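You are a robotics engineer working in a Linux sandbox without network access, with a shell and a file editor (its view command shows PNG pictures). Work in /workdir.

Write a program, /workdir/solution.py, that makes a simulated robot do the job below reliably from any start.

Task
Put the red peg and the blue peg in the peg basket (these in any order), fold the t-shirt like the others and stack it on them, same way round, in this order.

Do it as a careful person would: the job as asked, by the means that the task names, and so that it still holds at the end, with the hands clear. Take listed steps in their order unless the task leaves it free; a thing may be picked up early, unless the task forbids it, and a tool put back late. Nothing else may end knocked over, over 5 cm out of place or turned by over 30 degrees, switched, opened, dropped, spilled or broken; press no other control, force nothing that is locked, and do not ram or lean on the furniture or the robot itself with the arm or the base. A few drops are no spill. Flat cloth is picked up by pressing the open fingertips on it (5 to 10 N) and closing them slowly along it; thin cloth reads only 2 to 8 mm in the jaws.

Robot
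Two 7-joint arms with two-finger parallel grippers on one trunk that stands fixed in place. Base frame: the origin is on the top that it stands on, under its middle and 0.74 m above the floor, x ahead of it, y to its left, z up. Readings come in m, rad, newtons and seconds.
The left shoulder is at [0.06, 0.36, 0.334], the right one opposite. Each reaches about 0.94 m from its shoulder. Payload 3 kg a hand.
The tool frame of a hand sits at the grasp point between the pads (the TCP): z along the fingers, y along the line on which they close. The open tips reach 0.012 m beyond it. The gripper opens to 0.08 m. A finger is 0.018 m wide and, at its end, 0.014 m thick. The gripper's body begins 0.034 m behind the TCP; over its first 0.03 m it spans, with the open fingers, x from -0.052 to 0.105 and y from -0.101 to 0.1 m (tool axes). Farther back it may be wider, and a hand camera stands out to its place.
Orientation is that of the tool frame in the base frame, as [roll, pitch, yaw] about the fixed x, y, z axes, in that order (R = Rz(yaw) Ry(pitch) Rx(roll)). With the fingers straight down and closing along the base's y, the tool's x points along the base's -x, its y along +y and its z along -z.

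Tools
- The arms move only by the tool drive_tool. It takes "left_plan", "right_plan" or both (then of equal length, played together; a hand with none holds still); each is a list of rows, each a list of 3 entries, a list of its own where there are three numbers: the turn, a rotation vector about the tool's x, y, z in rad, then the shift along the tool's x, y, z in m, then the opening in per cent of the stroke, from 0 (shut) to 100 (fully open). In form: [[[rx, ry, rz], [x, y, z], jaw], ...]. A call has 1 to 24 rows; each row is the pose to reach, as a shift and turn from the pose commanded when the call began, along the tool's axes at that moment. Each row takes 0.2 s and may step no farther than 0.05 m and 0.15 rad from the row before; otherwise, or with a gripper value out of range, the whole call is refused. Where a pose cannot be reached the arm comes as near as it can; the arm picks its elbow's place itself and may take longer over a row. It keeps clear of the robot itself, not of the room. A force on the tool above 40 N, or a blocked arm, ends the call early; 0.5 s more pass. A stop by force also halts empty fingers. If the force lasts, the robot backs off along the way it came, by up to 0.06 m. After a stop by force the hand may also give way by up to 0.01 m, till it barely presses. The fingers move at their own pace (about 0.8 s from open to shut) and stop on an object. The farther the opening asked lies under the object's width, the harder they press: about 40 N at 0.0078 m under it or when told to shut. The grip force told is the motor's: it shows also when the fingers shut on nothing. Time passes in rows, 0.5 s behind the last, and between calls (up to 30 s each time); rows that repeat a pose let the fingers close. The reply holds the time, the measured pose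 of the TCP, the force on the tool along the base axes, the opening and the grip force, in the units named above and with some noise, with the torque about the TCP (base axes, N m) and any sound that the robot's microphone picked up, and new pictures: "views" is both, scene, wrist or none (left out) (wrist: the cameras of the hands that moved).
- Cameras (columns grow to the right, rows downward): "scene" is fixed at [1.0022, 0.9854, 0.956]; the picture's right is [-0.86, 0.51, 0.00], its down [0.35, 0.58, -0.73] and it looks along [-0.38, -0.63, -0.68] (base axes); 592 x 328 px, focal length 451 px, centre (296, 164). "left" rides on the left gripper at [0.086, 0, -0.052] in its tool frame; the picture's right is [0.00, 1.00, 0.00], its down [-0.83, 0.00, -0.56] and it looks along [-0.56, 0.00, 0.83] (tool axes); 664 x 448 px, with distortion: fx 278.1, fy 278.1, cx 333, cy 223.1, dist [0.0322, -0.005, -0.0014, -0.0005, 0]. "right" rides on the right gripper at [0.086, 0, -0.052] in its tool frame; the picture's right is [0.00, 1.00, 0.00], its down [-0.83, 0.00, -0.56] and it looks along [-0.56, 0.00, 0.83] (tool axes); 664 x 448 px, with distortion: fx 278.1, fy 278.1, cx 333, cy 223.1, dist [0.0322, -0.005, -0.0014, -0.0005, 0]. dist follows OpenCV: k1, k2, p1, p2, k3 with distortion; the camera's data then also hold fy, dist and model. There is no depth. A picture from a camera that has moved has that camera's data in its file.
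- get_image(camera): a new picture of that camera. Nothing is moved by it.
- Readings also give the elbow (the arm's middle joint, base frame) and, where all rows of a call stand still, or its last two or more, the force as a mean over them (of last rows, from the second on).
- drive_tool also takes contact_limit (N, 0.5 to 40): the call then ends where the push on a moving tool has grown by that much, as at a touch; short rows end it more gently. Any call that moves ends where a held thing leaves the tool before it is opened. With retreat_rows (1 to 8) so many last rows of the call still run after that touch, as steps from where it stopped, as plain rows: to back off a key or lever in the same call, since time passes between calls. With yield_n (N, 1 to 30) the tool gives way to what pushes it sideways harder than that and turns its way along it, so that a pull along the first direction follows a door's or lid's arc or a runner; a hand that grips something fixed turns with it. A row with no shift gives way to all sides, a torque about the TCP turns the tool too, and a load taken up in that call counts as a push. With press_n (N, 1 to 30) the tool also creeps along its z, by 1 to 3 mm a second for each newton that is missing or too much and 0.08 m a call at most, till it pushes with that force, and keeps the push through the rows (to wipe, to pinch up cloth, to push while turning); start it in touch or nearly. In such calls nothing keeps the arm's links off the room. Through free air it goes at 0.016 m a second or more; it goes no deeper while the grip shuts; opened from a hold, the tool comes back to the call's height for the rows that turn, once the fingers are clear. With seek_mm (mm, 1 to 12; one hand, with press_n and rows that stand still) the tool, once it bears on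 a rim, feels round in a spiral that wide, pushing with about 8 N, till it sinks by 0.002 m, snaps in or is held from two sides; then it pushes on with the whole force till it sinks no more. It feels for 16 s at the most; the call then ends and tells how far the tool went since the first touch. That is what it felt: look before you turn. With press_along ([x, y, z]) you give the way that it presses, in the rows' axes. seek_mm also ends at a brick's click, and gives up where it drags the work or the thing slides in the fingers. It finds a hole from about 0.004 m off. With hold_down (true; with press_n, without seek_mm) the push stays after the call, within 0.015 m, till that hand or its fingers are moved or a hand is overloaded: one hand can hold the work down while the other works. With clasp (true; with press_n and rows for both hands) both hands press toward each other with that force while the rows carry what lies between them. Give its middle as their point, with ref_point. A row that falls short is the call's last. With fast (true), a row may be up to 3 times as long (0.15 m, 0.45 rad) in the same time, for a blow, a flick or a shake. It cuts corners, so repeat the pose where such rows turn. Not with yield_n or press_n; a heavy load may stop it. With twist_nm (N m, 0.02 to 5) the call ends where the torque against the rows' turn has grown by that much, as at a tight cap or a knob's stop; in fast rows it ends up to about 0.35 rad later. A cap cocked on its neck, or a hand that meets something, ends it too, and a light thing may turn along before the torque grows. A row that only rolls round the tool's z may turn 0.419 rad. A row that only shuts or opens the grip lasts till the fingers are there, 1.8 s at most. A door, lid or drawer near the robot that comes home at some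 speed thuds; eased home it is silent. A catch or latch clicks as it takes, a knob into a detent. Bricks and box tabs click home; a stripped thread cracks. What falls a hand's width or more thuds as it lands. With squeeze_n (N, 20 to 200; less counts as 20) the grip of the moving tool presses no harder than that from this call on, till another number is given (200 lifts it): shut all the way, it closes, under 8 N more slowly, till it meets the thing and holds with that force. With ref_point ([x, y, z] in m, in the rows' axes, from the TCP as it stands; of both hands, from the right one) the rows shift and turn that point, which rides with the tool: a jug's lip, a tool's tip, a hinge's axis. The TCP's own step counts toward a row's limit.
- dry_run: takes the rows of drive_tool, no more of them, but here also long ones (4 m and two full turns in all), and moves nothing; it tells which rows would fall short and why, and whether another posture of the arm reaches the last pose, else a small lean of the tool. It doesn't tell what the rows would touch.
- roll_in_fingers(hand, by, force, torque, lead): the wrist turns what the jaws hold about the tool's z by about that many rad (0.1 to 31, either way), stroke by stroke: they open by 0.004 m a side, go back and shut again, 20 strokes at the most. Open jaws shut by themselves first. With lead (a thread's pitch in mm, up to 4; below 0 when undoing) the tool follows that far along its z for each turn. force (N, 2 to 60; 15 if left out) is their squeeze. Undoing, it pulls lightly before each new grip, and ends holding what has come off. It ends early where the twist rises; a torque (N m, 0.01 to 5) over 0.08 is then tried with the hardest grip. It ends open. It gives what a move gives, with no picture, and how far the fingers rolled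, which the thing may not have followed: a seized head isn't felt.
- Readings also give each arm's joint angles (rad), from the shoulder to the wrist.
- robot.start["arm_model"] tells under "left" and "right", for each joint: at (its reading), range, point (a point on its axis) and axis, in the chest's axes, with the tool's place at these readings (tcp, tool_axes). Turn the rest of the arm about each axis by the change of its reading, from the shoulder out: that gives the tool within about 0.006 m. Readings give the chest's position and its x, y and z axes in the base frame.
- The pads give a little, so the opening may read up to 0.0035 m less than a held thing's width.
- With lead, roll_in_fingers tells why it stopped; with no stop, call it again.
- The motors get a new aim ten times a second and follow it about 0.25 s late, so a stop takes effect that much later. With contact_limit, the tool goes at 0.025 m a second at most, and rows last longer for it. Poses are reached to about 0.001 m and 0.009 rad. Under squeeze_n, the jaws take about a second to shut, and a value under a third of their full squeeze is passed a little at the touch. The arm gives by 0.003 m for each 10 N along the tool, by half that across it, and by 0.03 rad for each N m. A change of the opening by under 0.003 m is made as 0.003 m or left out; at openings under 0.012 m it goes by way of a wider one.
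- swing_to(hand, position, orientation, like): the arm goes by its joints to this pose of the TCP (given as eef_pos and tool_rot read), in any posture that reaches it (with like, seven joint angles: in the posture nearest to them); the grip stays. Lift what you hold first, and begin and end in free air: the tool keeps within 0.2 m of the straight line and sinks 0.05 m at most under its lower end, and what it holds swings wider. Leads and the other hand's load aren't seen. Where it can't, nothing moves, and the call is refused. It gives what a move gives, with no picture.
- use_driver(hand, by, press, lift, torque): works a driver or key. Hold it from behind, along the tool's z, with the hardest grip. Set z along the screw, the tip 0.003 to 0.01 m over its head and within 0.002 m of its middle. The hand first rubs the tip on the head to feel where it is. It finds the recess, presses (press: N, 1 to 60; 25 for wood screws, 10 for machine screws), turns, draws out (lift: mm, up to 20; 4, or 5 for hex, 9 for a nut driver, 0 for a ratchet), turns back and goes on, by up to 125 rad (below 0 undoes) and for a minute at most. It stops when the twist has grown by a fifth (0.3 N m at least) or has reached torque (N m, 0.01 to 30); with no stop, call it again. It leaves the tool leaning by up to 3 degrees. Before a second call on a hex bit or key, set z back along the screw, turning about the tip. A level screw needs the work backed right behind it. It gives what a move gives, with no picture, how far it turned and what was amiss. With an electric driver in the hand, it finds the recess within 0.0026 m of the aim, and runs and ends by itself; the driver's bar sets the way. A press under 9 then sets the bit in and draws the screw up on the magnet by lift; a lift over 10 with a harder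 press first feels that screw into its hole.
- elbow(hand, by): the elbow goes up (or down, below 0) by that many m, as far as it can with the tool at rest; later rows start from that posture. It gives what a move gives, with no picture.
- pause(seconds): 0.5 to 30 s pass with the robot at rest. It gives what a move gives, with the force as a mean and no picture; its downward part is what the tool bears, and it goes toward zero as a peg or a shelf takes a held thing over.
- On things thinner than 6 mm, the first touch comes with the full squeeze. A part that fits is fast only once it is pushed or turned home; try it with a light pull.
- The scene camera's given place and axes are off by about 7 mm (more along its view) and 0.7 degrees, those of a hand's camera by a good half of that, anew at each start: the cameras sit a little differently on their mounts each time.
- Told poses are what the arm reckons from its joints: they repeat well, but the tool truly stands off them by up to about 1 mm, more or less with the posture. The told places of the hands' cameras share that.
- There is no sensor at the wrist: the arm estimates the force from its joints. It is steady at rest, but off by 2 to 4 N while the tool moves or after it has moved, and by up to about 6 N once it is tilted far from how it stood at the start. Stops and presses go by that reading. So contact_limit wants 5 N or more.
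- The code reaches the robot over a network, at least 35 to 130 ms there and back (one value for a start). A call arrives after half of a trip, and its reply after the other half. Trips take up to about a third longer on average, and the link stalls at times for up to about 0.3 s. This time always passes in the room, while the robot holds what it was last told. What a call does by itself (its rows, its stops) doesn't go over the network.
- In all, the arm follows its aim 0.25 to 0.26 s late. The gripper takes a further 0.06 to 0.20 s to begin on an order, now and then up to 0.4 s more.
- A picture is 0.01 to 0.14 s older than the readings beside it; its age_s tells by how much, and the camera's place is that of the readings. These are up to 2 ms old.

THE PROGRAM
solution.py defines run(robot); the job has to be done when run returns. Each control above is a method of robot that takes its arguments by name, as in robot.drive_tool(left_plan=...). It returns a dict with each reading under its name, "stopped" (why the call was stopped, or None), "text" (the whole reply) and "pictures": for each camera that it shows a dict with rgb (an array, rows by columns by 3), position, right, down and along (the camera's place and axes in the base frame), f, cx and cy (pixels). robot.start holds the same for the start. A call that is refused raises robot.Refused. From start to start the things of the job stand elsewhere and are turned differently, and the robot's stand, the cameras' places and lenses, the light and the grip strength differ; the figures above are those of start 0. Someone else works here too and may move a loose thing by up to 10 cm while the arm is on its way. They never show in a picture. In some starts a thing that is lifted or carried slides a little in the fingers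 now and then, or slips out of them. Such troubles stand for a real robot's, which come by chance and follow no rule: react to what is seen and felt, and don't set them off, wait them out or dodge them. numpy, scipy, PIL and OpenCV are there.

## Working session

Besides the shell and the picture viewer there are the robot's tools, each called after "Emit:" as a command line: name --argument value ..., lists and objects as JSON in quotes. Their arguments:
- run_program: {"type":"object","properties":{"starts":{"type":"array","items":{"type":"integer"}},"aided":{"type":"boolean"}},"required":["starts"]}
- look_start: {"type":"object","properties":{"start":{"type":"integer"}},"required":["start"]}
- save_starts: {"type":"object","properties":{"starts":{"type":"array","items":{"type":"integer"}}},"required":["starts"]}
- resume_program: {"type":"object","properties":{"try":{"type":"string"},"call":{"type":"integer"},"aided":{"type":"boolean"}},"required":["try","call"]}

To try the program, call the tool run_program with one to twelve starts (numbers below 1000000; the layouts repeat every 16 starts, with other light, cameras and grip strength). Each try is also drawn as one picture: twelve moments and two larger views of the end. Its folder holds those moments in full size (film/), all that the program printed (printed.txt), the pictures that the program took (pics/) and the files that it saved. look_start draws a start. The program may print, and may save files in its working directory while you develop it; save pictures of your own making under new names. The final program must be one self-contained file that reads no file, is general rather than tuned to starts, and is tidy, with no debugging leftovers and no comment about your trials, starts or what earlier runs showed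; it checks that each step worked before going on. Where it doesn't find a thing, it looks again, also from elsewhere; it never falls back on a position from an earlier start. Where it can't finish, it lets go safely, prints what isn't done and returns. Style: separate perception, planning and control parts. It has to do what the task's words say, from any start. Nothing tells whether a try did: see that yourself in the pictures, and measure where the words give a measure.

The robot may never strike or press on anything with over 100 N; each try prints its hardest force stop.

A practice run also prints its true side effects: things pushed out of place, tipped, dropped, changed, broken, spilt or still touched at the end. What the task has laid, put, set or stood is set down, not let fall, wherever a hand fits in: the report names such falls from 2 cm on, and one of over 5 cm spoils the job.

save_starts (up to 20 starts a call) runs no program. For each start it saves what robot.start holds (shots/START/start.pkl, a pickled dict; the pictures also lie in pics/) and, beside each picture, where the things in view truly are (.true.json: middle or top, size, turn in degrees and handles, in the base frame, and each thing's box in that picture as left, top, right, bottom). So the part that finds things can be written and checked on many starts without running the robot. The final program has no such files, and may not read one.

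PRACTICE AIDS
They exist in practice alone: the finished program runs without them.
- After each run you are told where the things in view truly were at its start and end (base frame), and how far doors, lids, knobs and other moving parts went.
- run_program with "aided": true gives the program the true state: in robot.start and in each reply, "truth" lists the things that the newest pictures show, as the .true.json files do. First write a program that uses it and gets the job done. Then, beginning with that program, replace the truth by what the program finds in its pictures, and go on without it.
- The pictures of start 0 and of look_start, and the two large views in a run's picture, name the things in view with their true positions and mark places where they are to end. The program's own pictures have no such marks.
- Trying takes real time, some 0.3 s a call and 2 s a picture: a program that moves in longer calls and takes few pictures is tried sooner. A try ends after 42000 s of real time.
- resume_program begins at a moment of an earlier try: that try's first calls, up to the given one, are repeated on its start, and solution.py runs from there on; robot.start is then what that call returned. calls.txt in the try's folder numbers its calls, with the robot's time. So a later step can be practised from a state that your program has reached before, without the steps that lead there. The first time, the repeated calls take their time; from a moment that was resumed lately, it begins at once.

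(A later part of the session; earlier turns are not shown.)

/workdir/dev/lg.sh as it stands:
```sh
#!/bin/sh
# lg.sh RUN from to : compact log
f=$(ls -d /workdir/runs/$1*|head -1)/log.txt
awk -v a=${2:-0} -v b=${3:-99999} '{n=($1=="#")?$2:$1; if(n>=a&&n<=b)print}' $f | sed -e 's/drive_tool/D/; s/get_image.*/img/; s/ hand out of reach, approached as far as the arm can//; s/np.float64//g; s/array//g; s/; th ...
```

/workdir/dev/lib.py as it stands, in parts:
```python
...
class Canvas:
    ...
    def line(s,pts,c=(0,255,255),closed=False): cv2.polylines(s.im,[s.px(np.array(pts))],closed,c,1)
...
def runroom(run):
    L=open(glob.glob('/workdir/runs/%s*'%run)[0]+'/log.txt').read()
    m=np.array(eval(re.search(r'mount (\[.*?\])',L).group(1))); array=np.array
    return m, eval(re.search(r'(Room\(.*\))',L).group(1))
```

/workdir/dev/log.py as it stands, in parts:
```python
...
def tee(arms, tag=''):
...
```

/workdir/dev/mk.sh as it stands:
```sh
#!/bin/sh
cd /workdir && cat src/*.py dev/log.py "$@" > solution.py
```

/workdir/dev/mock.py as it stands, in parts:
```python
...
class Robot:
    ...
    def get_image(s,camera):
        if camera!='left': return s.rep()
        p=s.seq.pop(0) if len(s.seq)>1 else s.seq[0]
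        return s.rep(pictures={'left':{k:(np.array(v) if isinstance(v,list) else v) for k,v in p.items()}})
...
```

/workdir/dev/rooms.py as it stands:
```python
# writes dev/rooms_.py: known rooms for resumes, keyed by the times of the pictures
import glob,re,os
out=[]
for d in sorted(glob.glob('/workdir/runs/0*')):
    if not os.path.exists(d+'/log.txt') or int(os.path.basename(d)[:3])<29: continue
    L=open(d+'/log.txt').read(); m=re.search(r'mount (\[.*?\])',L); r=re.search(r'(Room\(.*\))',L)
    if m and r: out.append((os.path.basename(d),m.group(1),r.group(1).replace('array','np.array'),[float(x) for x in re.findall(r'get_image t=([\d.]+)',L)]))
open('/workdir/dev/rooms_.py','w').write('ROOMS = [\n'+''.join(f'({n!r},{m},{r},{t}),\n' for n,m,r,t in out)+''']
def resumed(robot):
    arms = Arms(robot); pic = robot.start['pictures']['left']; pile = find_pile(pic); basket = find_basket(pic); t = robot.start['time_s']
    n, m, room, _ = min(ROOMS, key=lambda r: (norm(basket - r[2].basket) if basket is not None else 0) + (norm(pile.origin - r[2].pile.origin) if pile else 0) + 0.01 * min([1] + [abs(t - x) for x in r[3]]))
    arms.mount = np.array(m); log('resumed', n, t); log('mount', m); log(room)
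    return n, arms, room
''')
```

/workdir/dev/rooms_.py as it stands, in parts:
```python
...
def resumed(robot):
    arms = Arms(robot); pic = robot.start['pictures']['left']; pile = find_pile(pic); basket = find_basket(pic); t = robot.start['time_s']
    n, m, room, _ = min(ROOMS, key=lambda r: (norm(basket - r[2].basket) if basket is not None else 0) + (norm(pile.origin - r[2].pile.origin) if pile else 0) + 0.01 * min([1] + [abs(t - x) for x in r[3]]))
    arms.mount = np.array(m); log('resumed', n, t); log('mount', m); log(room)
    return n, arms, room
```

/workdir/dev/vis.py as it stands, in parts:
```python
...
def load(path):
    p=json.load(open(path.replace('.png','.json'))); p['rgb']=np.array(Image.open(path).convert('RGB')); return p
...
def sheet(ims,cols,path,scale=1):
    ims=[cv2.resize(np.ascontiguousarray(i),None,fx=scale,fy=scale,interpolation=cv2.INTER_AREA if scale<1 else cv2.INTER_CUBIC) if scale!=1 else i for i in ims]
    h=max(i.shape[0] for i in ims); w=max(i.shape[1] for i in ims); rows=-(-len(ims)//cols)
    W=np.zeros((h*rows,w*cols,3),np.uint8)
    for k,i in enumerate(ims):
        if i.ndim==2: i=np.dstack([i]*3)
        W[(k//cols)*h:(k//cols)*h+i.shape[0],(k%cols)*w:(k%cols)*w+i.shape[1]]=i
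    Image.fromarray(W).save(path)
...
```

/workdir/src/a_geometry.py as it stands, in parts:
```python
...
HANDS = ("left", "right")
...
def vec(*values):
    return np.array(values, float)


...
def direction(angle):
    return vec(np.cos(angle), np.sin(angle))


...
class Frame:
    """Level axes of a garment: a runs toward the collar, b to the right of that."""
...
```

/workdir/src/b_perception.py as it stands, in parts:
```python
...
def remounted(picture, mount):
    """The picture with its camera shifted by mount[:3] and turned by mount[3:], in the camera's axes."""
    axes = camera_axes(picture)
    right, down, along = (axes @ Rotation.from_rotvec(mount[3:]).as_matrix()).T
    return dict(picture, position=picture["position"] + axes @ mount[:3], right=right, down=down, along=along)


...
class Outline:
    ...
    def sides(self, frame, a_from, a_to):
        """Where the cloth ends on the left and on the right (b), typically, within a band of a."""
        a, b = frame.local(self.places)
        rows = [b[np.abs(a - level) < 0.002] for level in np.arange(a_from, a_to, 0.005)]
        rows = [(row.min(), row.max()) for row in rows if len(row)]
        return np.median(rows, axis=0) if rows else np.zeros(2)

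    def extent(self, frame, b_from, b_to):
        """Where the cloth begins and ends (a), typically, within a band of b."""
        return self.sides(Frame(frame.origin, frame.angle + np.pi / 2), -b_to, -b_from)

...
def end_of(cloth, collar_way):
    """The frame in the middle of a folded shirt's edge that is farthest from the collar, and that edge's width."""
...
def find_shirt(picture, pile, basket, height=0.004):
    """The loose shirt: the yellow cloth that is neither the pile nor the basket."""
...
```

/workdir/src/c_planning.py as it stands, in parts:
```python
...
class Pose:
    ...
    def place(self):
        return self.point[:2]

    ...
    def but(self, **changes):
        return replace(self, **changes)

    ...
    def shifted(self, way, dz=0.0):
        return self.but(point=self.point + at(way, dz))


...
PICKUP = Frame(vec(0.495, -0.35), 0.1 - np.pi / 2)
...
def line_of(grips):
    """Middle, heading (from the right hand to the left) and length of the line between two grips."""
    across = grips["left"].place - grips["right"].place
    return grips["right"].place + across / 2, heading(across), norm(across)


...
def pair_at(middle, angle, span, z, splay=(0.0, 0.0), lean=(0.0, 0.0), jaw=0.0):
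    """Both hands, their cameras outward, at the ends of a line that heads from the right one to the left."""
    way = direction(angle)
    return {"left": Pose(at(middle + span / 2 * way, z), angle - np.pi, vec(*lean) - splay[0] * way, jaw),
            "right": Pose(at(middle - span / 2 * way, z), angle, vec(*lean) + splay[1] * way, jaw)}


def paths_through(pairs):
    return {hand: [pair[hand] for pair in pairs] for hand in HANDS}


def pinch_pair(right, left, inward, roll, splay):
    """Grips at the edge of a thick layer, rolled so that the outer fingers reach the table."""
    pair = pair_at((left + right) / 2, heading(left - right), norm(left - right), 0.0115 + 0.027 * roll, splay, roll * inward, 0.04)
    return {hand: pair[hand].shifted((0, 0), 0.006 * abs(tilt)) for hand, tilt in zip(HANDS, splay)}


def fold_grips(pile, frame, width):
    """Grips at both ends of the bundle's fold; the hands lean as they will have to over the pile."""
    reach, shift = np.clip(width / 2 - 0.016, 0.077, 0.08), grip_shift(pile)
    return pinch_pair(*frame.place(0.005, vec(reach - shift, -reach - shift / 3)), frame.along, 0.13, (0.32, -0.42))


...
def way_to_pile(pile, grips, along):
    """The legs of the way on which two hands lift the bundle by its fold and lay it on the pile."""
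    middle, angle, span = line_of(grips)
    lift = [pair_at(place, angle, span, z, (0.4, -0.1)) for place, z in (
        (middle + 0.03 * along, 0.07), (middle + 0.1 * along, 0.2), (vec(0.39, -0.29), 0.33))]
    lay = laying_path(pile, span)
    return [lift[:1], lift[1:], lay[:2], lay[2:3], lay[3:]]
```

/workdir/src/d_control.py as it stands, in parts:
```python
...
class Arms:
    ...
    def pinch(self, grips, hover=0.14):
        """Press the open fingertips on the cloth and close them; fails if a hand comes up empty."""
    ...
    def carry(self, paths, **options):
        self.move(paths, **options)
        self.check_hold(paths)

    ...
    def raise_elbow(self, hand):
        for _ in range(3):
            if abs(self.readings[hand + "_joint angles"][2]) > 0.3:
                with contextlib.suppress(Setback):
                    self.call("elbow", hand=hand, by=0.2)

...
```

View /workdir/view/a.png

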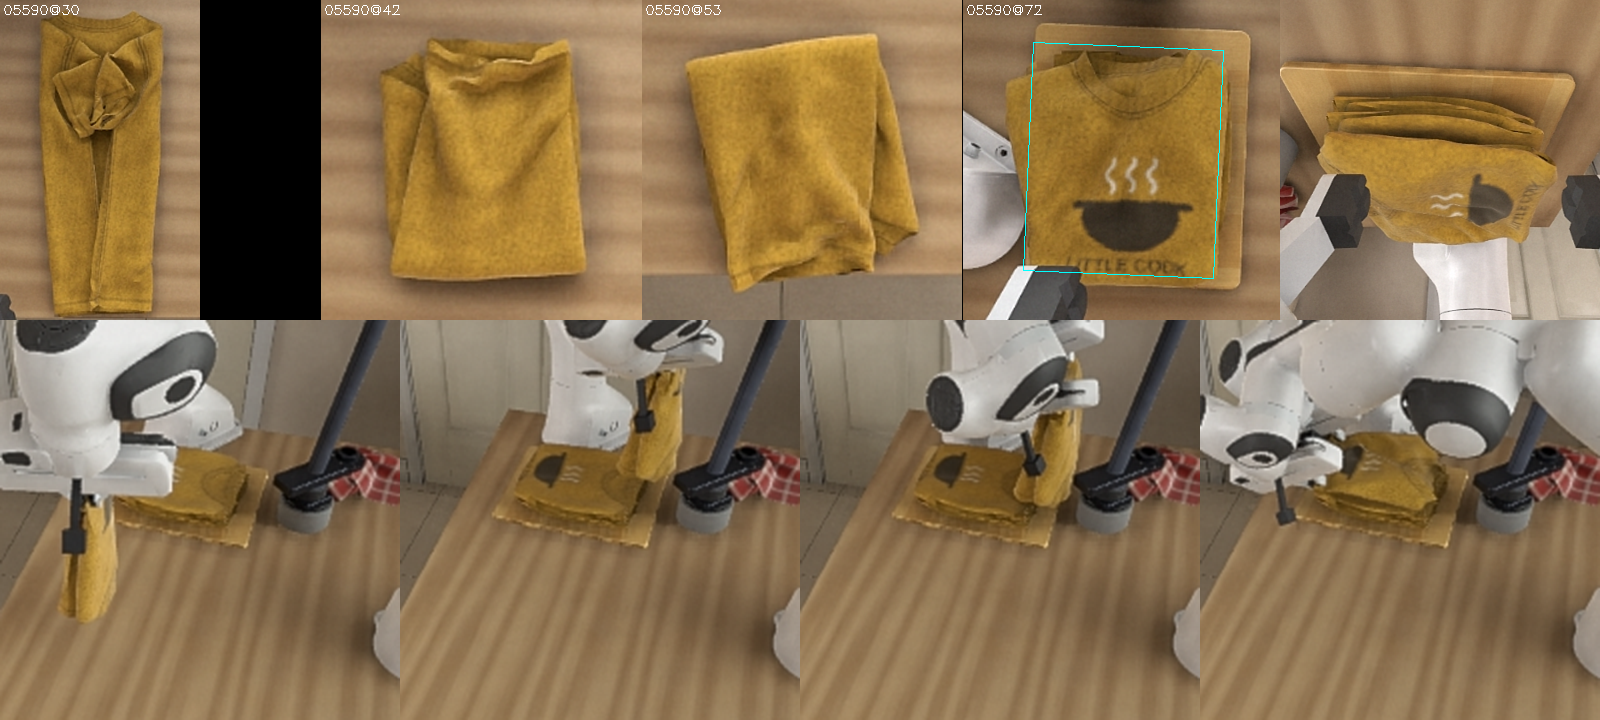

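```bash
cd /workdir && for r in 053 054 055; do sh dev/lg.sh ${r}_start90 31 40 170 | grep -v img; done; python3 - <<'E'
import json,glob,numpy as np
R=np.array([[1,1],[-1,1]])/2**.5
for r in ('053','054','055'):
    for f in sorted(glob.glob(f'/workdir/runs/{r}_start90/pics/*.json'))[:0]: print(f)
E
ls runs/055_start90/pics | head -30 | tr '\n' ' '
```

```text
31 D t=285.8 l:[0.45,-0.449,0.046] y-3.14 o39.8 F[0,2,-2] q[0.3,0.9,0.3,1.5,0.1,1.0,-2.0] r:[0.345,-0.45,0.045] y0.00 o40.0 F[0,1,0] q[0.1,0.6,0.4,2.3,0.1,0.0,-0.5]
32 D t=287.0 l:[0.45,-0.45,0.027] y-3.14 o39.8 F[-2,2,-2] q[0.3,0.9,0.3,1.4,0.1,1.0,-2.0] r:[0.346,-0.451,0.028] y0.00 o40.0 F[1,0,1] q[0.1,0.6,0.3,2.3,0.1,-0.0,-0.5]
33 D t=287.8 l:[0.45,-0.451,0.023] y-3.14 o39.8 F[-1,3,-2] q[0.3,1.0,0.3,1.4,0.1,1.0,-2.0] r:[0.346,-0.451,0.022] y-0.00 o40.0 F[0,1,1] q[0.1,0.7,0.4,2.2,0.1,-0.0,-0.5]
34 D t=288.6 l:[0.45,-0.451,0.019] y-3.14 o39.8 F[-1,3,0] q[0.3,1.0,0.3,1.4,0.1,0.9,-2.0] r:[0.346,-0.45,0.019] y0.00 o40.0 F[0,1,1] q[0.1,0.7,0.3,2.2,0.1,-0.0,-0.5]
35 D t=289.4 l:[0.45,-0.451,0.017] y-3.14 o39.8 F[-2,4,3] q[0.3,1.0,0.3,1.4,0.1,1.0,-2.0] r:[0.347,-0.452,0.017] y0.00 o40.1 F[-1,2,2] q[0.1,0.7,0.3,2.2,0.1,-0.0,-0.5]
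36 D t=290.6 l:[0.45,-0.451,0.018] y-3.14 o3.2 F[-2,3,4] q[0.3,1.0,0.3,1.4,0.1,1.0,-2.0] r:[0.348,-0.451,0.018] y0.00 o3.5 F[0,2,5] q[0.1,0.7,0.3,2.2,0.0,-0.0,-0.5]
37 D t=292.2 l:[0.451,-0.571,0.022] y-3.14 o3.1 F[0,1,-1] q[0.4,1.3,0.3,0.9,0.1,0.9,-2.0] r:[0.346,-0.57,0.022] y-0.00 o3.4 F[1,1,0] q[0.0,0.7,0.3,2.1,-0.0,0.0,-0.6]
38 D t=296.5 l:[0.45,-0.117,0.036] y-3.14 o3.1 F[-3,1,-2] q[-0.0,0.3,0.3,2.7,0.5,0.4,-2.6] r:[0.348,-0.119,0.035] y-0.00 o3.4 F[0,1,0] q[1.1,0.6,-0.1,2.2,-0.8,0.0,1.0]
39 D t=297.5 l:[0.449,-0.117,0.036] y-3.14 o16.1 F[-2,1,-2] q[-0.1,0.3,0.3,2.7,0.5,0.4,-2.6] r:[0.348,-0.119,0.035] y-0.00 o16.4 F[0,1,-1] q[1.1,0.6,-0.1,2.2,-0.8,0.0,1.0
40 D t=301.6 l:[0.511,-0.249,0.14] y-3.14 o16.1 F[0,1,0] q[-0.0,0.3,0.3,2.2,0.3,0.8,-2.3] r:[0.07,-0.586,0.279] y-0.69 o79.9 F[0,0,0] q[0.2,-0.4,-0.2,2.6,-0.1,0.9,-0.1]
31 D t=282.6 l:[0.448,-0.449,0.044] y-3.11 o39.7 F[1,2,-1] q[0.3,0.9,0.3,1.5,0.1,1.0,-1.9] r:[0.343,-0.454,0.046] y0.02 o40.0 F[-1,0,1] q[0.1,0.6,0.4,2.3,0.1,0.0,-0.5]
32 D t=283.8 l:[0.447,-0.453,0.028] y-3.12 o39.7 F[0,0,-1] q[0.3,0.9,0.3,1.4,0.1,1.0,-2.0] r:[0.344,-0.455,0.028] y0.02 o40.0 F[-1,1,1] q[0.1,0.7,0.4,2.3,0.1,-0.0,-0.6]
33 D t=284.6 l:[0.447,-0.453,0.023] y-3.12 o39.8 F[1,-1,-1] q[0.3,1.0,0.3,1.4,0.1,0.9,-2.0] r:[0.344,-0.456,0.023] y0.02 o40.0 F[0,1,2] q[0.1,0.7,0.4,2.2,0.1,-0.0,-0.6]
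34 D t=285.4 l:[0.449,-0.453,0.019] y-3.12 o39.8 F[1,-1,-1] q[0.3,1.0,0.3,1.4,0.1,0.9,-2.0] r:[0.344,-0.455,0.019] y0.02 o40.0 F[0,1,1] q[0.1,0.7,0.4,2.2,0.1,-0.0,-0.6]
35 D t=286.2 l:[0.448,-0.453,0.017] y-3.12 o39.8 F[1,0,1] q[0.3,1.0,0.3,1.4,0.1,0.9,-2.0] r:[0.344,-0.455,0.017] y0.03 o40.0 F[0,1,3] q[0.1,0.7,0.4,2.2,0.1,-0.0,-0.6]
36 D t=287.4 l:[0.448,-0.454,0.018] y-3.12 o3.4 F[-1,0,4] q[0.3,1.0,0.3,1.4,0.1,0.9,-2.0] r:[0.344,-0.455,0.018] y0.03 o3.4 F[0,1,5] q[0.1,0.7,0.4,2.2,0.1,-0.0,-0.6]
37 D t=289.2 l:[0.447,-0.572,0.021] y-3.12 o3.2 F[0,2,-2] q[0.4,1.3,0.3,1.0,0.1,0.9,-1.9] r:[0.343,-0.575,0.022] y0.02 o3.1 F[0,3,0] q[0.0,0.7,0.3,2.1,0.1,0.1,-0.6]
38 D t=293.2 l:[0.45,-0.12,0.035] y-3.12 o3.2 F[-1,2,-1] q[-0.0,0.3,0.3,2.7,0.6,0.4,-2.6] r:[0.346,-0.119,0.037] y0.02 o3.1 F[1,0,1] q[1.2,0.6,-0.1,2.2,-0.7,0.0,1.0]
39 D t=294.2 l:[0.45,-0.12,0.035] y-3.12 o16.2 F[-1,3,-2] q[-0.0,0.3,0.3,2.7,0.6,0.4,-2.6] r:[0.346,-0.12,0.037] y0.02 o16.1 F[1,0,0] q[1.2,0.6,-0.2,2.2,-0.7,0.0,1.0]
40 D t=298.1 l:[0.509,-0.25,0.14] y-3.12 o16.2 F[-2,0,0] q[-0.0,0.3,0.3,2.2,0.3,0.8,-2.3] r:[0.072,-0.587,0.277] y-0.68 o79.6 F[0,1,1] q[0.2,-0.4,-0.2,2.6,-0.0,0.9,-0.1]
31 D t=280.5 l:[0.453,-0.45,0.044] y-3.10 o39.8 F[0,2,-2] q[0.3,0.9,0.3,1.5,0.1,1.0,-1.9] r:[0.349,-0.457,0.045] y0.04 o40.0 F[-1,1,0] q[0.1,0.6,0.4,2.3,0.1,0.0,-0.5]
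32 D t=281.7 l:[0.453,-0.453,0.028] y-3.10 o39.8 F[-1,1,-2] q[0.3,1.0,0.3,1.4,0.1,1.0,-1.9] r:[0.349,-0.457,0.028] y0.04 o40.0 F[-1,2,1] q[0.1,0.7,0.4,2.2,0.1,-0.0,-0.5]
33 D t=282.5 l:[0.453,-0.453,0.023] y-3.10 o39.8 F[0,1,-2] q[0.3,1.0,0.3,1.4,0.1,0.9,-1.9] r:[0.349,-0.457,0.023] y0.04 o40.0 F[-1,1,1] q[0.1,0.7,0.4,2.2,0.1,-0.0,-0.5]
34 D t=283.3 l:[0.452,-0.453,0.019] y-3.10 o39.8 F[0,0,-1] q[0.3,1.0,0.3,1.4,0.1,0.9,-1.9] r:[0.349,-0.457,0.018] y0.04 o40.0 F[-1,1,1] q[0.1,0.7,0.4,2.2,0.1,-0.0,-0.5]
35 D t=284.1 l:[0.453,-0.454,0.017] y-3.10 o39.8 F[-1,1,2] q[0.3,1.0,0.3,1.4,0.1,0.9,-1.9] r:[0.349,-0.458,0.017] y0.05 o40.1 F[0,1,2] q[0.1,0.7,0.4,2.2,0.0,-0.0,-0.5]
36 D t=285.3 l:[0.454,-0.454,0.018] y-3.11 o3.1 F[1,-2,2] q[0.3,1.0,0.3,1.4,0.1,0.9,-1.9] r:[0.35,-0.458,0.018] y0.05 o3.4 F[0,2,5] q[0.1,0.7,0.4,2.2,0.0,-0.0,-0.5]
37 D t=287.2 l:[0.455,-0.572,0.021] y-3.10 o3.0 F[-3,1,-1] q[0.4,1.3,0.3,0.9,0.1,0.9,-1.9] r:[0.35,-0.577,0.021] y0.04 o3.2 F[0,1,1] q[-0.0,0.7,0.3,2.1,-0.0,0.1,-0.6]
38 D t=291.6 l:[0.449,-0.121,0.034] y-3.10 o3.0 F[0,0,-4] q[-0.0,0.3,0.3,2.7,0.6,0.4,-2.6] r:[0.346,-0.122,0.036] y0.04 o3.4 F[1,1,2] q[1.1,0.6,-0.1,2.2,-0.7,-0.0,1.0]
39 D t=292.6 l:[0.449,-0.121,0.034] y-3.10 o16.0 F[0,0,-4] q[-0.0,0.3,0.3,2.7,0.6,0.4,-2.6] r:[0.346,-0.122,0.036] y0.04 o16.2 F[1,2,2] q[1.1,0.6,-0.1,2.2,-0.7,0.0,1.0]
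40 D t=296.5 l:[0.508,-0.25,0.139] y-3.10 o16.0 F[-2,2,-1] q[-0.0,0.3,0.3,2.2,0.3,0.8,-2.3] r:[0.072,-0.59,0.279] y-0.68 o79.7 F[-1,1,-1] q[0.2,-0.4,-0.2,2.6,-0.0,0.9,-0.
124_left.json 124_left.png 136_left.json 136_left.png 146_left.json 146_left.png 158_left.json 158_left.png 167_scene.json 167_scene.png 170_scene.json 170_scene.png 173_left.json 173_left.png 180_scene.json 180_scene.png 184_left.json 184_left.png 186_left.json 186_left.png 199_scene.json 199_scene.png 201_scene.json 201_scene.png 203_scene.json 203_scene.png 205_scene.json 205_scene.png 210_left.json 210_left.png 
```

```bash
cd /workdir && grep -n "get_image" runs/055_start90/calls.txt | tail -14 | cut -c1-100; head -3 runs/055_start90/calls.txt | cut -c1-120; grep -E "^53 " runs/055_start90/log.txt | cut -c1-60; grep -rhoE '"shirt board", "centre": [^}]*' --include=*.json shots | head -2; cat /tmp/m3.py | head -40; cat dev/mc.py | head -70
```

```text
115:115 250.8 s get_image
126:126 276.4 s get_image
134:134 287.3 s get_image
137:137 292.7 s get_image
140:140 300.2 s get_image
146:146 314.5 s get_image
150:150 323.0 s get_image
152:152 325.9 s get_image
164:164 345.0 s get_image
166:166 349.9 s get_image
168:168 351.4 s get_image
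170:170 356.7 s get_image
175:175 372.0 s get_image
177:177 375.7 s get_image
1 4.0 s drive_tool
2 5.3 s swing_to
3 5.4 s get_image
53 get_image t=325.7 l:[0.462,-0.31,0.458] y-1.57 o79.8 F[0,
"shirt board", "centre": [0.24, -0.098, 0.005], "size": [0.25, 0.3, 0.01], "yaw": 51.0, "tilt": 0, "foot_top_z": [0.0, 0.01], "box": [1, 231, 162, 328]
"shirt board", "centre": [0.24, -0.098, 0.005], "size": [0.25, 0.3, 0.01], "yaw": 51.0, "tilt": 0, "foot_top_z": [0.0, 0.01], "box": [137, -8, 280, 68]
exec(open('/workdir/dev/mc.py').read())
def log(*a): print(*a,end=" ")
P=[(.114,-.274,82),(.105,-.274,104),(.038,-.259,63),(.061,-.272,90),(-.005,-.243,88),(.126,-.254,72),(.018,-.255,104)]
q=lambda r: ','.join(f'{x:.1f}' for x in r.arm['left'].q[[1,2,5,6]])+'/'+','.join(f'{x:.1f}' for x in r.arm['right'].q[[1,2,3]])
r=fresh(); arms=Arms(r)
for p in spin(Frame(vec(0.455,-0.335),1.6),0.235): arms.move({'left':[p]}); print(round(p.yaw,2),q(r))
for u,v,deg in P:
    r=fresh(); arms=Arms(r); pile = Frame(vec(u, v), np.radians(deg)); fr=Frame(PICKUP.place(-0.118,0),PICKUP.angle+0.07)
    g=fold_grips(fr,0.19); arms.move(paths_through([g])); out=[q(r), str(round(stretch('right',g['right']),3))]
    for leg in way_to_pile(pile, g, fr.along):
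        arms.move(paths_through(leg), step=0.027); out.append(q(r))
    print(u,deg,' '.join(out), [np.round(stats_(r)[h][1],2).item() for h in HANDS])
import sys,re,os,glob; sys.path.insert(0,'/workdir/dev'); from kin import *; import kin
os.makedirs('/tmp/mock',exist_ok=True); os.chdir('/tmp/mock')
exec(''.join(open(f).read() for f in sorted(glob.glob('/workdir/src/*.py'))))
def log(*a): pass
def tee(*a): pass
def fresh():
    r=kin.Robot({})
    for h in HANDS:
        a=r.arm[h]; pose=HOMES[h][0]; a.q=a.ik(np.array(HOMES[h][1]),BASE_TO_TABLE.T@pose.point,BASE_TO_TABLE.T@pose.axes(),{},100)
    r.start.update(r.sync()); return r
def stats_(r):
    o={}
    for h in HANDS:
        T=[t for t in r.trace if t[0]==h]
        if not T: continue
        P=np.array([t[3]@BASE_TO_TABLE.T for t in T]); Q=np.array([t[1] for t in T])
        seg=np.concatenate([P[:,i]+(P[:,j]-P[:,i])*k for i,j in ((1,3),(3,5),(5,6)) for k in np.linspace(0,1,6)])
        o[h]=(P[:,2:4,1].max(),np.linalg.norm(seg[:,:2],axis=1).min(),np.abs(Q[:,2]).max(),max(t[2] for t in T),P[:,2:4,0].min())
    return o
room=Room(Frame(vec(0.1,-0.265),1.5),vec(0.8,-0.2))
```

```bash
cd /workdir && cat > dev/x1.py <<'E'
REACH, SPLAY = 0.06, (0.35, -0.15)
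def run(robot):
    key, arms, room = resumed(robot)
    bundle = find_shirt(remounted(robot.start['pictures']['left'], arms.mount), room.pile, room.basket)
    frame = end_of(bundle, direction(PICKUP.angle))[0]
    grips = pinch_pair(*frame.place(0.005, vec(REACH, -REACH)), frame.along, 0.13, SPLAY)
    middle, angle, span = line_of(grips)
    try:
        arms.pinch(grips)
        arms.carry(paths_through([pair_at(middle + 0.03 * frame.along, angle, span, 0.07, SPLAY)]), step=0.027)
        arms.raise_elbow("left")
        arms.carry(paths_through([pair_at(middle + 0.1 * frame.along, angle, span, 0.2, SPLAY)]), step=0.027)
        for tw in ((0, 0), (0.25, 0.25), (0.5, 0.5), (0.25, 0), (0.45, -0.2), (0.65, -0.4)):
            arms.carry(paths_through([pair_at(vec(0.39, -0.29), 0.0, span, 0.33, vec(*SPLAY) + tw)] * 3), step=0.027)
            tee(arms, str(tw))
            for h in HANDS: robot.get_image(camera=h)
    except Setback as s: print(s)
E
python3 dev/rooms.py; sh dev/mk.sh dev/rooms_.py dev/x1.py
```

```text
(no output)
```

Emit:
resume_program --try "055_start90" --call 152 --aided true

```text
start 90: the program ran to its end; ended at 356 s after 37 calls; force stops 0; side effects: tee is still touched; picture: runs/056_start90/film.png
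truly, at the start (base frame, m): red peg middle [0.763, 0.289, 0.018], turned 29.0 degrees; peg basket top [0.708, 0.425, 0.015], turned -146.0 degrees; blue peg middle [0.813, 0.323, 0.018], turned 38.0 degrees; yellow t-shirt middle [0.446, 0.119, 0.035], its own corners (two of the hem, then the upper outer ends) [[0.5, 0.059, 0.002], [0.434, 0.1, 0.001], [0.504, 0.201, 0.001], [0.438, 0.025, 0.003]], the middle of its top edge [0.419, 0.221, 0.002], 17% lying open; peg basket middle [0.708, 0.425, 0.033], turned -146.0 degrees
truly, at the end (base frame, m): red peg middle [0.763, 0.289, 0.018], turned 29.0 degrees; peg basket top [0.708, 0.425, 0.015], turned -146.0 degrees; blue peg middle [0.813, 0.323, 0.018], turned 38.0 degrees; yellow t-shirt middle [0.468, 0.055, 0.231], its own corners (two of the hem, then the upper outer ends) [[0.408, -0.013, 0.107], [0.474, 0.074, 0.107], [0.516, 0.088, 0.19], [0.442, 0.009, 0.203]], the middle of its top edge [0.449, 0.099, 0.116], 9% lying open; folded yellow t-shirt middle [0.167, -0.175, 0.041], turned 44.0 degrees
(0, 0) z 0.33 hem [-0.061, -0.011, 0.098] [0.015, -0.008, 0.093] neck [0.011, 0.013, 0.102]
(0.25, 0.25) z 0.33 hem [-0.028, -0.019, 0.102] [0.002, 0.006, 0.1] neck [0.005, 0.048, 0.109]
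(0.5, 0.5) z 0.33 hem [-0.007, -0.021, 0.108] [0.003, 0.008, 0.107] neck [0.013, 0.059, 0.117]
(0.25, 0) z 0.33 hem [-0.062, -0.013, 0.098] [0.013, -0.001, 0.097] neck [0.009, 0.033, 0.104]
(0.45, -0.2) z 0.33 hem [-0.091, -0.011, 0.101] [0.003, 0.006, 0.103] neck [0.002, 0.042, 0.111]
(0.65, -0.4) z 0.33 hem [-0.11, -0.007, 0.107] [-0.002, 0.005, 0.107] neck [-0.003, 0.041, 0.115]
```

```bash
cd /workdir; python3 - <<'E'
from PIL import Image
import numpy as np,glob
P='runs/056_start90/pics/'
row=lambda pat,box,size: np.hstack([np.array(Image.open(f).convert('RGB').crop(box).resize(size,Image.LANCZOS)) for f in sorted(glob.glob(P+f'*_{pat}.png'))[-6:]])
Image.fromarray(np.vstack([row('left',(182,0,482,330),(266,293)),row('right',(182,0,482,330),(266,293)),row('scene',(225,70,315,170),(266,295))])).save('view/a.png')
E
sh dev/lg.sh 056_start90 1 40 200 | grep -v img | tail -22
```

```text
1 D t=331.3 l:[0.53,-0.233,0.047] y-2.96 o39.8 F[-1,1,-1] q[-0.9,0.9,1.0,2.3,-0.7,0.5,-1.6] r:[0.412,-0.255,0.045] y0.18 o39.7 F[1,1,0] q[0.7,0.7,0.2,1.8,-0.4,0.8,0.2]
2 D t=332.6 l:[0.531,-0.234,0.03] y-2.96 o39.8 F[0,1,-2] q[-0.9,0.9,0.9,2.3,-0.8,0.5,-1.6] r:[0.413,-0.255,0.028] y0.18 o39.7 F[-1,1,1] q[0.7,0.8,0.2,1.7,-0.4,0.8,0.2]
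3 D t=333.4 l:[0.531,-0.234,0.024] y-2.96 o39.8 F[0,0,-1] q[-0.8,0.9,0.9,2.3,-0.8,0.5,-1.6] r:[0.413,-0.256,0.024] y0.18 o39.7 F[-1,1,0] q[0.7,0.8,0.2,1.7,-0.4,0.8,0.2]
4 D t=334.2 l:[0.531,-0.234,0.02] y-2.96 o39.8 F[0,0,1] q[-0.8,0.9,0.9,2.3,-0.8,0.5,-1.6] r:[0.413,-0.256,0.02] y0.17 o39.8 F[-2,1,2] q[0.7,0.8,0.2,1.7,-0.4,0.8,0.2]
5 D t=335.2 l:[0.531,-0.234,0.019] y-2.96 o39.7 F[-1,0,5] q[-0.8,0.9,0.9,2.3,-0.8,0.5,-1.6] r:[0.414,-0.256,0.018] y0.18 o39.8 F[-2,0,6] q[0.7,0.8,0.2,1.7,-0.4,0.8,0.2]
6 D t=336.4 l:[0.531,-0.235,0.021] y-2.96 o6.0 F[-1,0,10] q[-0.8,0.9,0.9,2.3,-0.8,0.5,-1.6] r:[0.415,-0.256,0.021] y0.18 o6.6 F[1,2,10] q[0.7,0.8,0.2,1.7,-0.4,0.8,0.2]
7 D t=337.6 l:[0.535,-0.263,0.066] y-2.96 o5.8 F[-1,2,-1] q[-0.8,0.9,1.0,2.1,-0.6,0.8,-1.6] r:[0.416,-0.285,0.064] y0.19 o6.5 F[-1,0,-1] q[0.5,0.7,0.3,1.8,-0.3,0.9,0.0]
8 elbow t=338.8 l:[0.536,-0.263,0.065] y-2.96 o5.8 F[-1,1,0] q[-0.6,0.7,0.9,2.2,-0.4,0.7,-1.7] r:[0.417,-0.285,0.064] y0.19 o6.5 F[-1,0,-1] q[0.5,0.7,0.3,1.7,-0.3,0.9,0.0]
9 elbow t=339.7 l:[0.536,-0.263,0.066] y-2.96 o5.8 F[-1,1,0] q[-0.6,0.7,0.9,2.2,-0.4,0.7,-1.7] r:[0.417,-0.285,0.064] y0.18 o6.5 F[-1,0,-1] q[0.5,0.7,0.3,1.7,-0.3,0.9,0.0]
10 elbow t=340.6 l:[0.536,-0.263,0.066] y-2.96 o5.8 F[-1,1,0] q[-0.6,0.7,0.9,2.2,-0.4,0.7,-1.7] r:[0.417,-0.285,0.064] y0.18 o6.5 F[-1,0,-1] q[0.5,0.7,0.3,1.7,-0.3,0.9,0.0]
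11 D t=342.5 l:[0.549,-0.332,0.2] y-2.96 o5.8 F[1,0,-3] q[-0.6,0.6,1.0,1.9,-0.2,1.0,-1.7] r:[0.431,-0.354,0.199] y0.18 o6.5 F[0,0,0] q[0.4,0.5,0.3,1.7,-0.2,1.1,-0.1]
12 D t=344.1 l:[0.479,-0.302,0.292] y-3.09 o5.8 F[-1,2,-5] q[-1.0,0.5,1.4,2.0,-0.2,1.1,-1.7] r:[0.368,-0.314,0.279] y0.07 o6.5 F[0,1,0] q[0.4,0.2,0.4,1.9,-0.1,1.2,-0.0] | right: row 5 (row 5: the arm 
13 D t=345.4 l:[0.464,-0.296,0.312] y-3.12 o5.8 F[0,2,-3] q[-1.0,0.5,1.5,2.1,-0.2,1.2,-1.7] r:[0.355,-0.306,0.298] y0.04 o6.5 F[0,0,-1] q[0.3,0.2,0.5,1.9,-0.1,1.2,0.0] | right: row 2 (row 2: the arm w
14 D t=346.9 l:[0.449,-0.29,0.33] y-3.14 o5.8 F[0,2,-1] q[-1.1,0.5,1.6,2.1,-0.2,1.2,-1.7] r:[0.33,-0.29,0.33] y0.00 o6.5 F[0,1,1] q[0.3,0.1,0.5,2.0,-0.0,1.3,0.0]
15 D t=348.6 l:[0.45,-0.29,0.33] y-3.14 o5.8 F[0,1,-2] q[-1.0,0.6,1.5,2.0,-0.1,1.3,-1.8] r:[0.331,-0.29,0.33] y0.00 o6.5 F[1,1,0] q[0.3,-0.1,0.5,2.2,0.0,0.9,-0.0]
16 D t=350.3 l:[0.45,-0.29,0.33] y-3.14 o5.8 F[-1,-1,-2] q[-1.0,0.8,1.5,2.0,0.0,1.4,-1.8] r:[0.33,-0.29,0.33] y-0.00 o6.5 F[2,1,0] q[0.3,-0.2,0.5,2.4,0.1,0.6,-0.1]
17 D t=352.5 l:[0.451,-0.29,0.33] y-3.14 o5.8 F[-2,0,-2] q[-1.0,0.6,1.6,2.0,-0.1,1.3,-1.8] r:[0.33,-0.29,0.33] y0.00 o6.5 F[1,1,1] q[0.3,0.1,0.5,2.0,-0.0,1.3,0.0]
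18 D t=354.2 l:[0.449,-0.291,0.33] y-3.14 o5.8 F[-1,-1,-3] q[-1.0,0.8,1.5,2.0,0.0,1.3,-1.8] r:[0.33,-0.29,0.33] y-0.00 o6.5 F[0,0,1] q[0.4,0.2,0.5,1.8,-0.1,1.5,0.1]
19 D t=356.0 l:[0.45,-0.289,0.329] y-3.15 o5.6 F[-3,-3,-5] q[-1.0,0.9,1.5,1.9,0.1,1.4,-1.8] r:[0.33,-0.29,0.331] y-0.00 o6.5 F[2,1,1] q[0.4,0.4,0.5,1.6,-0.1,1.8,0.1]
```

View /workdir/view/a.png

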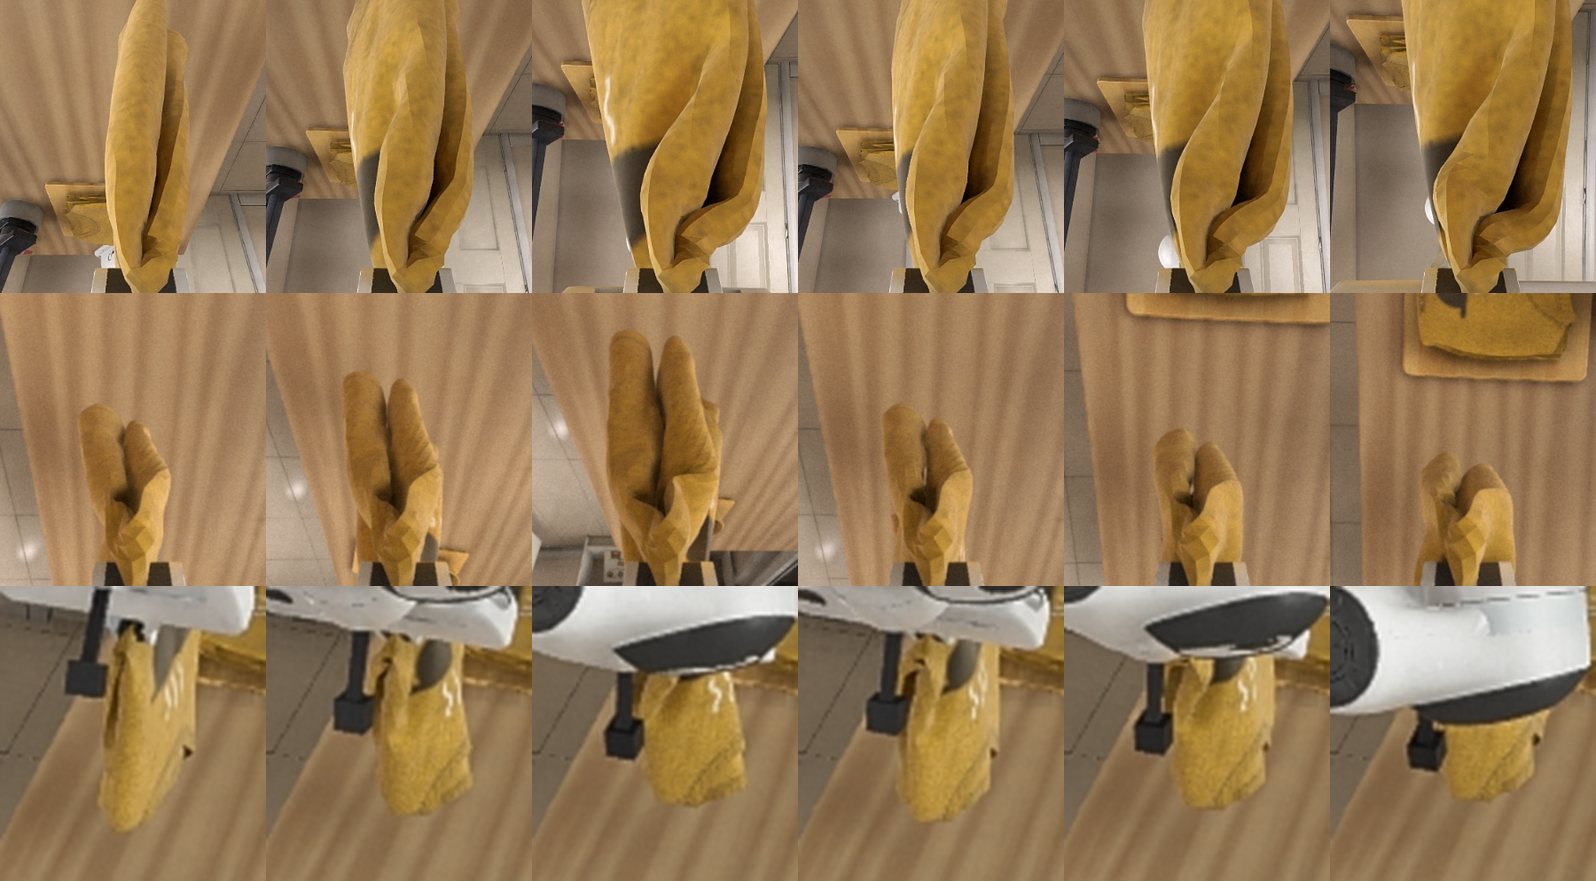

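```bash
cd /workdir && cat > dev/x1.py <<'E'
def run(robot):
    key, arms, room = resumed(robot)
    bundle = find_shirt(remounted(robot.start['pictures']['left'], arms.mount), room.pile, room.basket)
    frame = end_of(bundle, direction(PICKUP.angle))[0]
    grips = fold_grips(room.pile, frame, 0.19)
    middle, angle, span = line_of(grips)
    lift, leg, *_ = way_to_pile(room.pile, grips, frame.along)
    try:
        arms.pinch(grips)
        arms.carry(paths_through(lift), step=0.027)
        arms.raise_elbow("left")
        arms.carry(paths_through(leg), step=0.027)
        for aside, back, psi, gam, la, lb in ((0.74, 0.6, 0, 0, 0.5, 0), (0.74, 0.6, 0.4, 0, 0.5, 0), (0.74, 0.6, 0.8, 0, 0.5, 0), (0.74, 0.6, 1.2, 0, 0.5, 0), (0.74, 0.6, -0.4, 0, 0.5, 0), (0.74, 0.6, -0.8, 0, 0.5, 0),
                                      (0.52, 0.6, 0, 0.15, 0.5, 0), (0.35, 0.6, 0, 0.3, 0.6, 0)):
            pair = pair_at(vec(0.39, -0.29), 0.0, span * np.cos(gam), 0.33)
            pair = {"left": pair["left"].but(lean=vec(-la, lb)).shifted((0, 0), -span / 2 * np.sin(gam)),
                    "right": pair["right"].but(lean=vec(-aside, back), yaw=psi).shifted((0, 0), span / 2 * np.sin(gam))}
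            arms.carry(paths_through([pair] * 3), step=0.027)
            tee(arms, str((aside, back, psi, gam)))
            for h in HANDS: robot.get_image(camera=h)
    except Setback as s: print(s)
E
sh dev/mk.sh dev/rooms_.py dev/x1.py
```

```text
(no output)
```

Emit:
resume_program --try "055_start90" --call 152 --aided true

```text
start 90: the program ran to its end; ended at 367 s after 42 calls; force stops 0; side effects: tee is still touched; picture: runs/057_start90/film.png
truly, at the start (base frame, m): red peg middle [0.763, 0.289, 0.018], turned 29.0 degrees; peg basket top [0.708, 0.425, 0.015], turned -146.0 degrees; blue peg middle [0.813, 0.323, 0.018], turned 38.0 degrees; yellow t-shirt middle [0.446, 0.119, 0.035], its own corners (two of the hem, then the upper outer ends) [[0.5, 0.059, 0.002], [0.434, 0.1, 0.001], [0.504, 0.201, 0.001], [0.438, 0.025, 0.003]], the middle of its top edge [0.419, 0.221, 0.002], 17% lying open; peg basket middle [0.708, 0.425, 0.033], turned -146.0 degrees
truly, at the end (base frame, m): red peg middle [0.763, 0.289, 0.018], turned 29.0 degrees; peg basket top [0.708, 0.425, 0.015], turned -146.0 degrees; blue peg middle [0.813, 0.323, 0.018], turned 38.0 degrees; yellow t-shirt middle [0.462, 0.058, 0.227], its own corners (two of the hem, then the upper outer ends) [[0.389, 0.018, 0.118], [0.496, 0.054, 0.079], [0.521, 0.095, 0.166], [0.438, 0.038, 0.209]], the middle of its top edge [0.433, 0.092, 0.119], 9% lying open; peg board middle [0.746, 0.368, 0.005], turned 34.0 degrees; peg basket middle [0.708, 0.425, 0.033], turned -146.0 degrees
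(0.74, 0.6, 0, 0) z 0.33 hem [-0.123, 0.017, 0.105] [0.007, -0.006, 0.099] neck [-0.007, 0.023, 0.111]
(0.74, 0.6, 0.4, 0) z 0.33 hem [-0.11, 0.016, 0.099] [0.012, -0.005, 0.098] neck [-0.007, 0.026, 0.111]
(0.74, 0.6, 0.8, 0) z 0.33 hem [-0.088, 0.028, 0.099] [0.012, -0.003, 0.099] neck [-0.01, 0.033, 0.114]
(0.74, 0.6, 1.2, 0) z 0.33 hem [-0.076, 0.037, 0.104] [0.01, -0.002, 0.098] neck [-0.02, 0.039, 0.119]
(0.74, 0.6, -0.4, 0) z 0.33 hem [-0.136, 0.024, 0.111] [0.027, -0.008, 0.094] neck [0.0, 0.025, 0.108]
(0.74, 0.6, -0.8, 0) z 0.331 hem [-0.135, 0.026, 0.114] [0.025, -0.013, 0.092] neck [-0.002, 0.022, 0.105]
(0.52, 0.6, 0, 0.15) z 0.329 hem [-0.129, 0.022, 0.108] [0.021, -0.007, 0.085] neck [-0.013, 0.026, 0.104]
(0.35, 0.6, 0, 0.3) z 0.33 hem [-0.103, 0.029, 0.118] [-0.002, -0.023, 0.079] neck [-0.019, 0.05, 0.119]
```

```bash
cd /workdir; cat > /tmp/t3.py <<'E'
exec(open('/workdir/dev/lib.py').read())
out=[]
for r in ('053','054','055'):
    m,room=runroom(r+'_start90')
    f=sorted(glob.glob(f'/workdir/runs/{r}_start90/pics/1*_scene.png'))[0]
    p=load(f); sh=find_shirt(p,room.pile,room.basket)
    fr=Frame(vec(0.393,-0.565),np.pi/2)
    print(r,[sh.sides(fr,a,a+0.04).round(3) for a in (0.2,0.25,0.3,0.35,0.4)],sh.extent(fr,-0.06,0.06).round(3))
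    c=Canvas(p,box=(0.1,0.72,-0.56,0.06),res=0.0015); c.line(sh.border,closed=True); out.append(c.im)
sheet(out,3,'/workdir/view/a.png')
E
python3 /tmp/t3.py
```

```text
053 [array([-0.067,  0.099]), array([-0.067,  0.099]), array([-0.063,  0.1  ]), array([-0.061,  0.101]), array([-0.054,  0.099])] [0.069 0.438]
054 [array([-0.079,  0.109]), array([-0.079,  0.111]), array([-0.076,  0.112]), array([-0.071,  0.115]), array([-0.065,  0.107])] [0.066 0.439]
055 [array([-0.085,  0.093]), array([-0.09 ,  0.091]), array([-0.095,  0.089]), array([-0.099,  0.088]), array([-0.097,  0.083])] [0.067 0.435]
```

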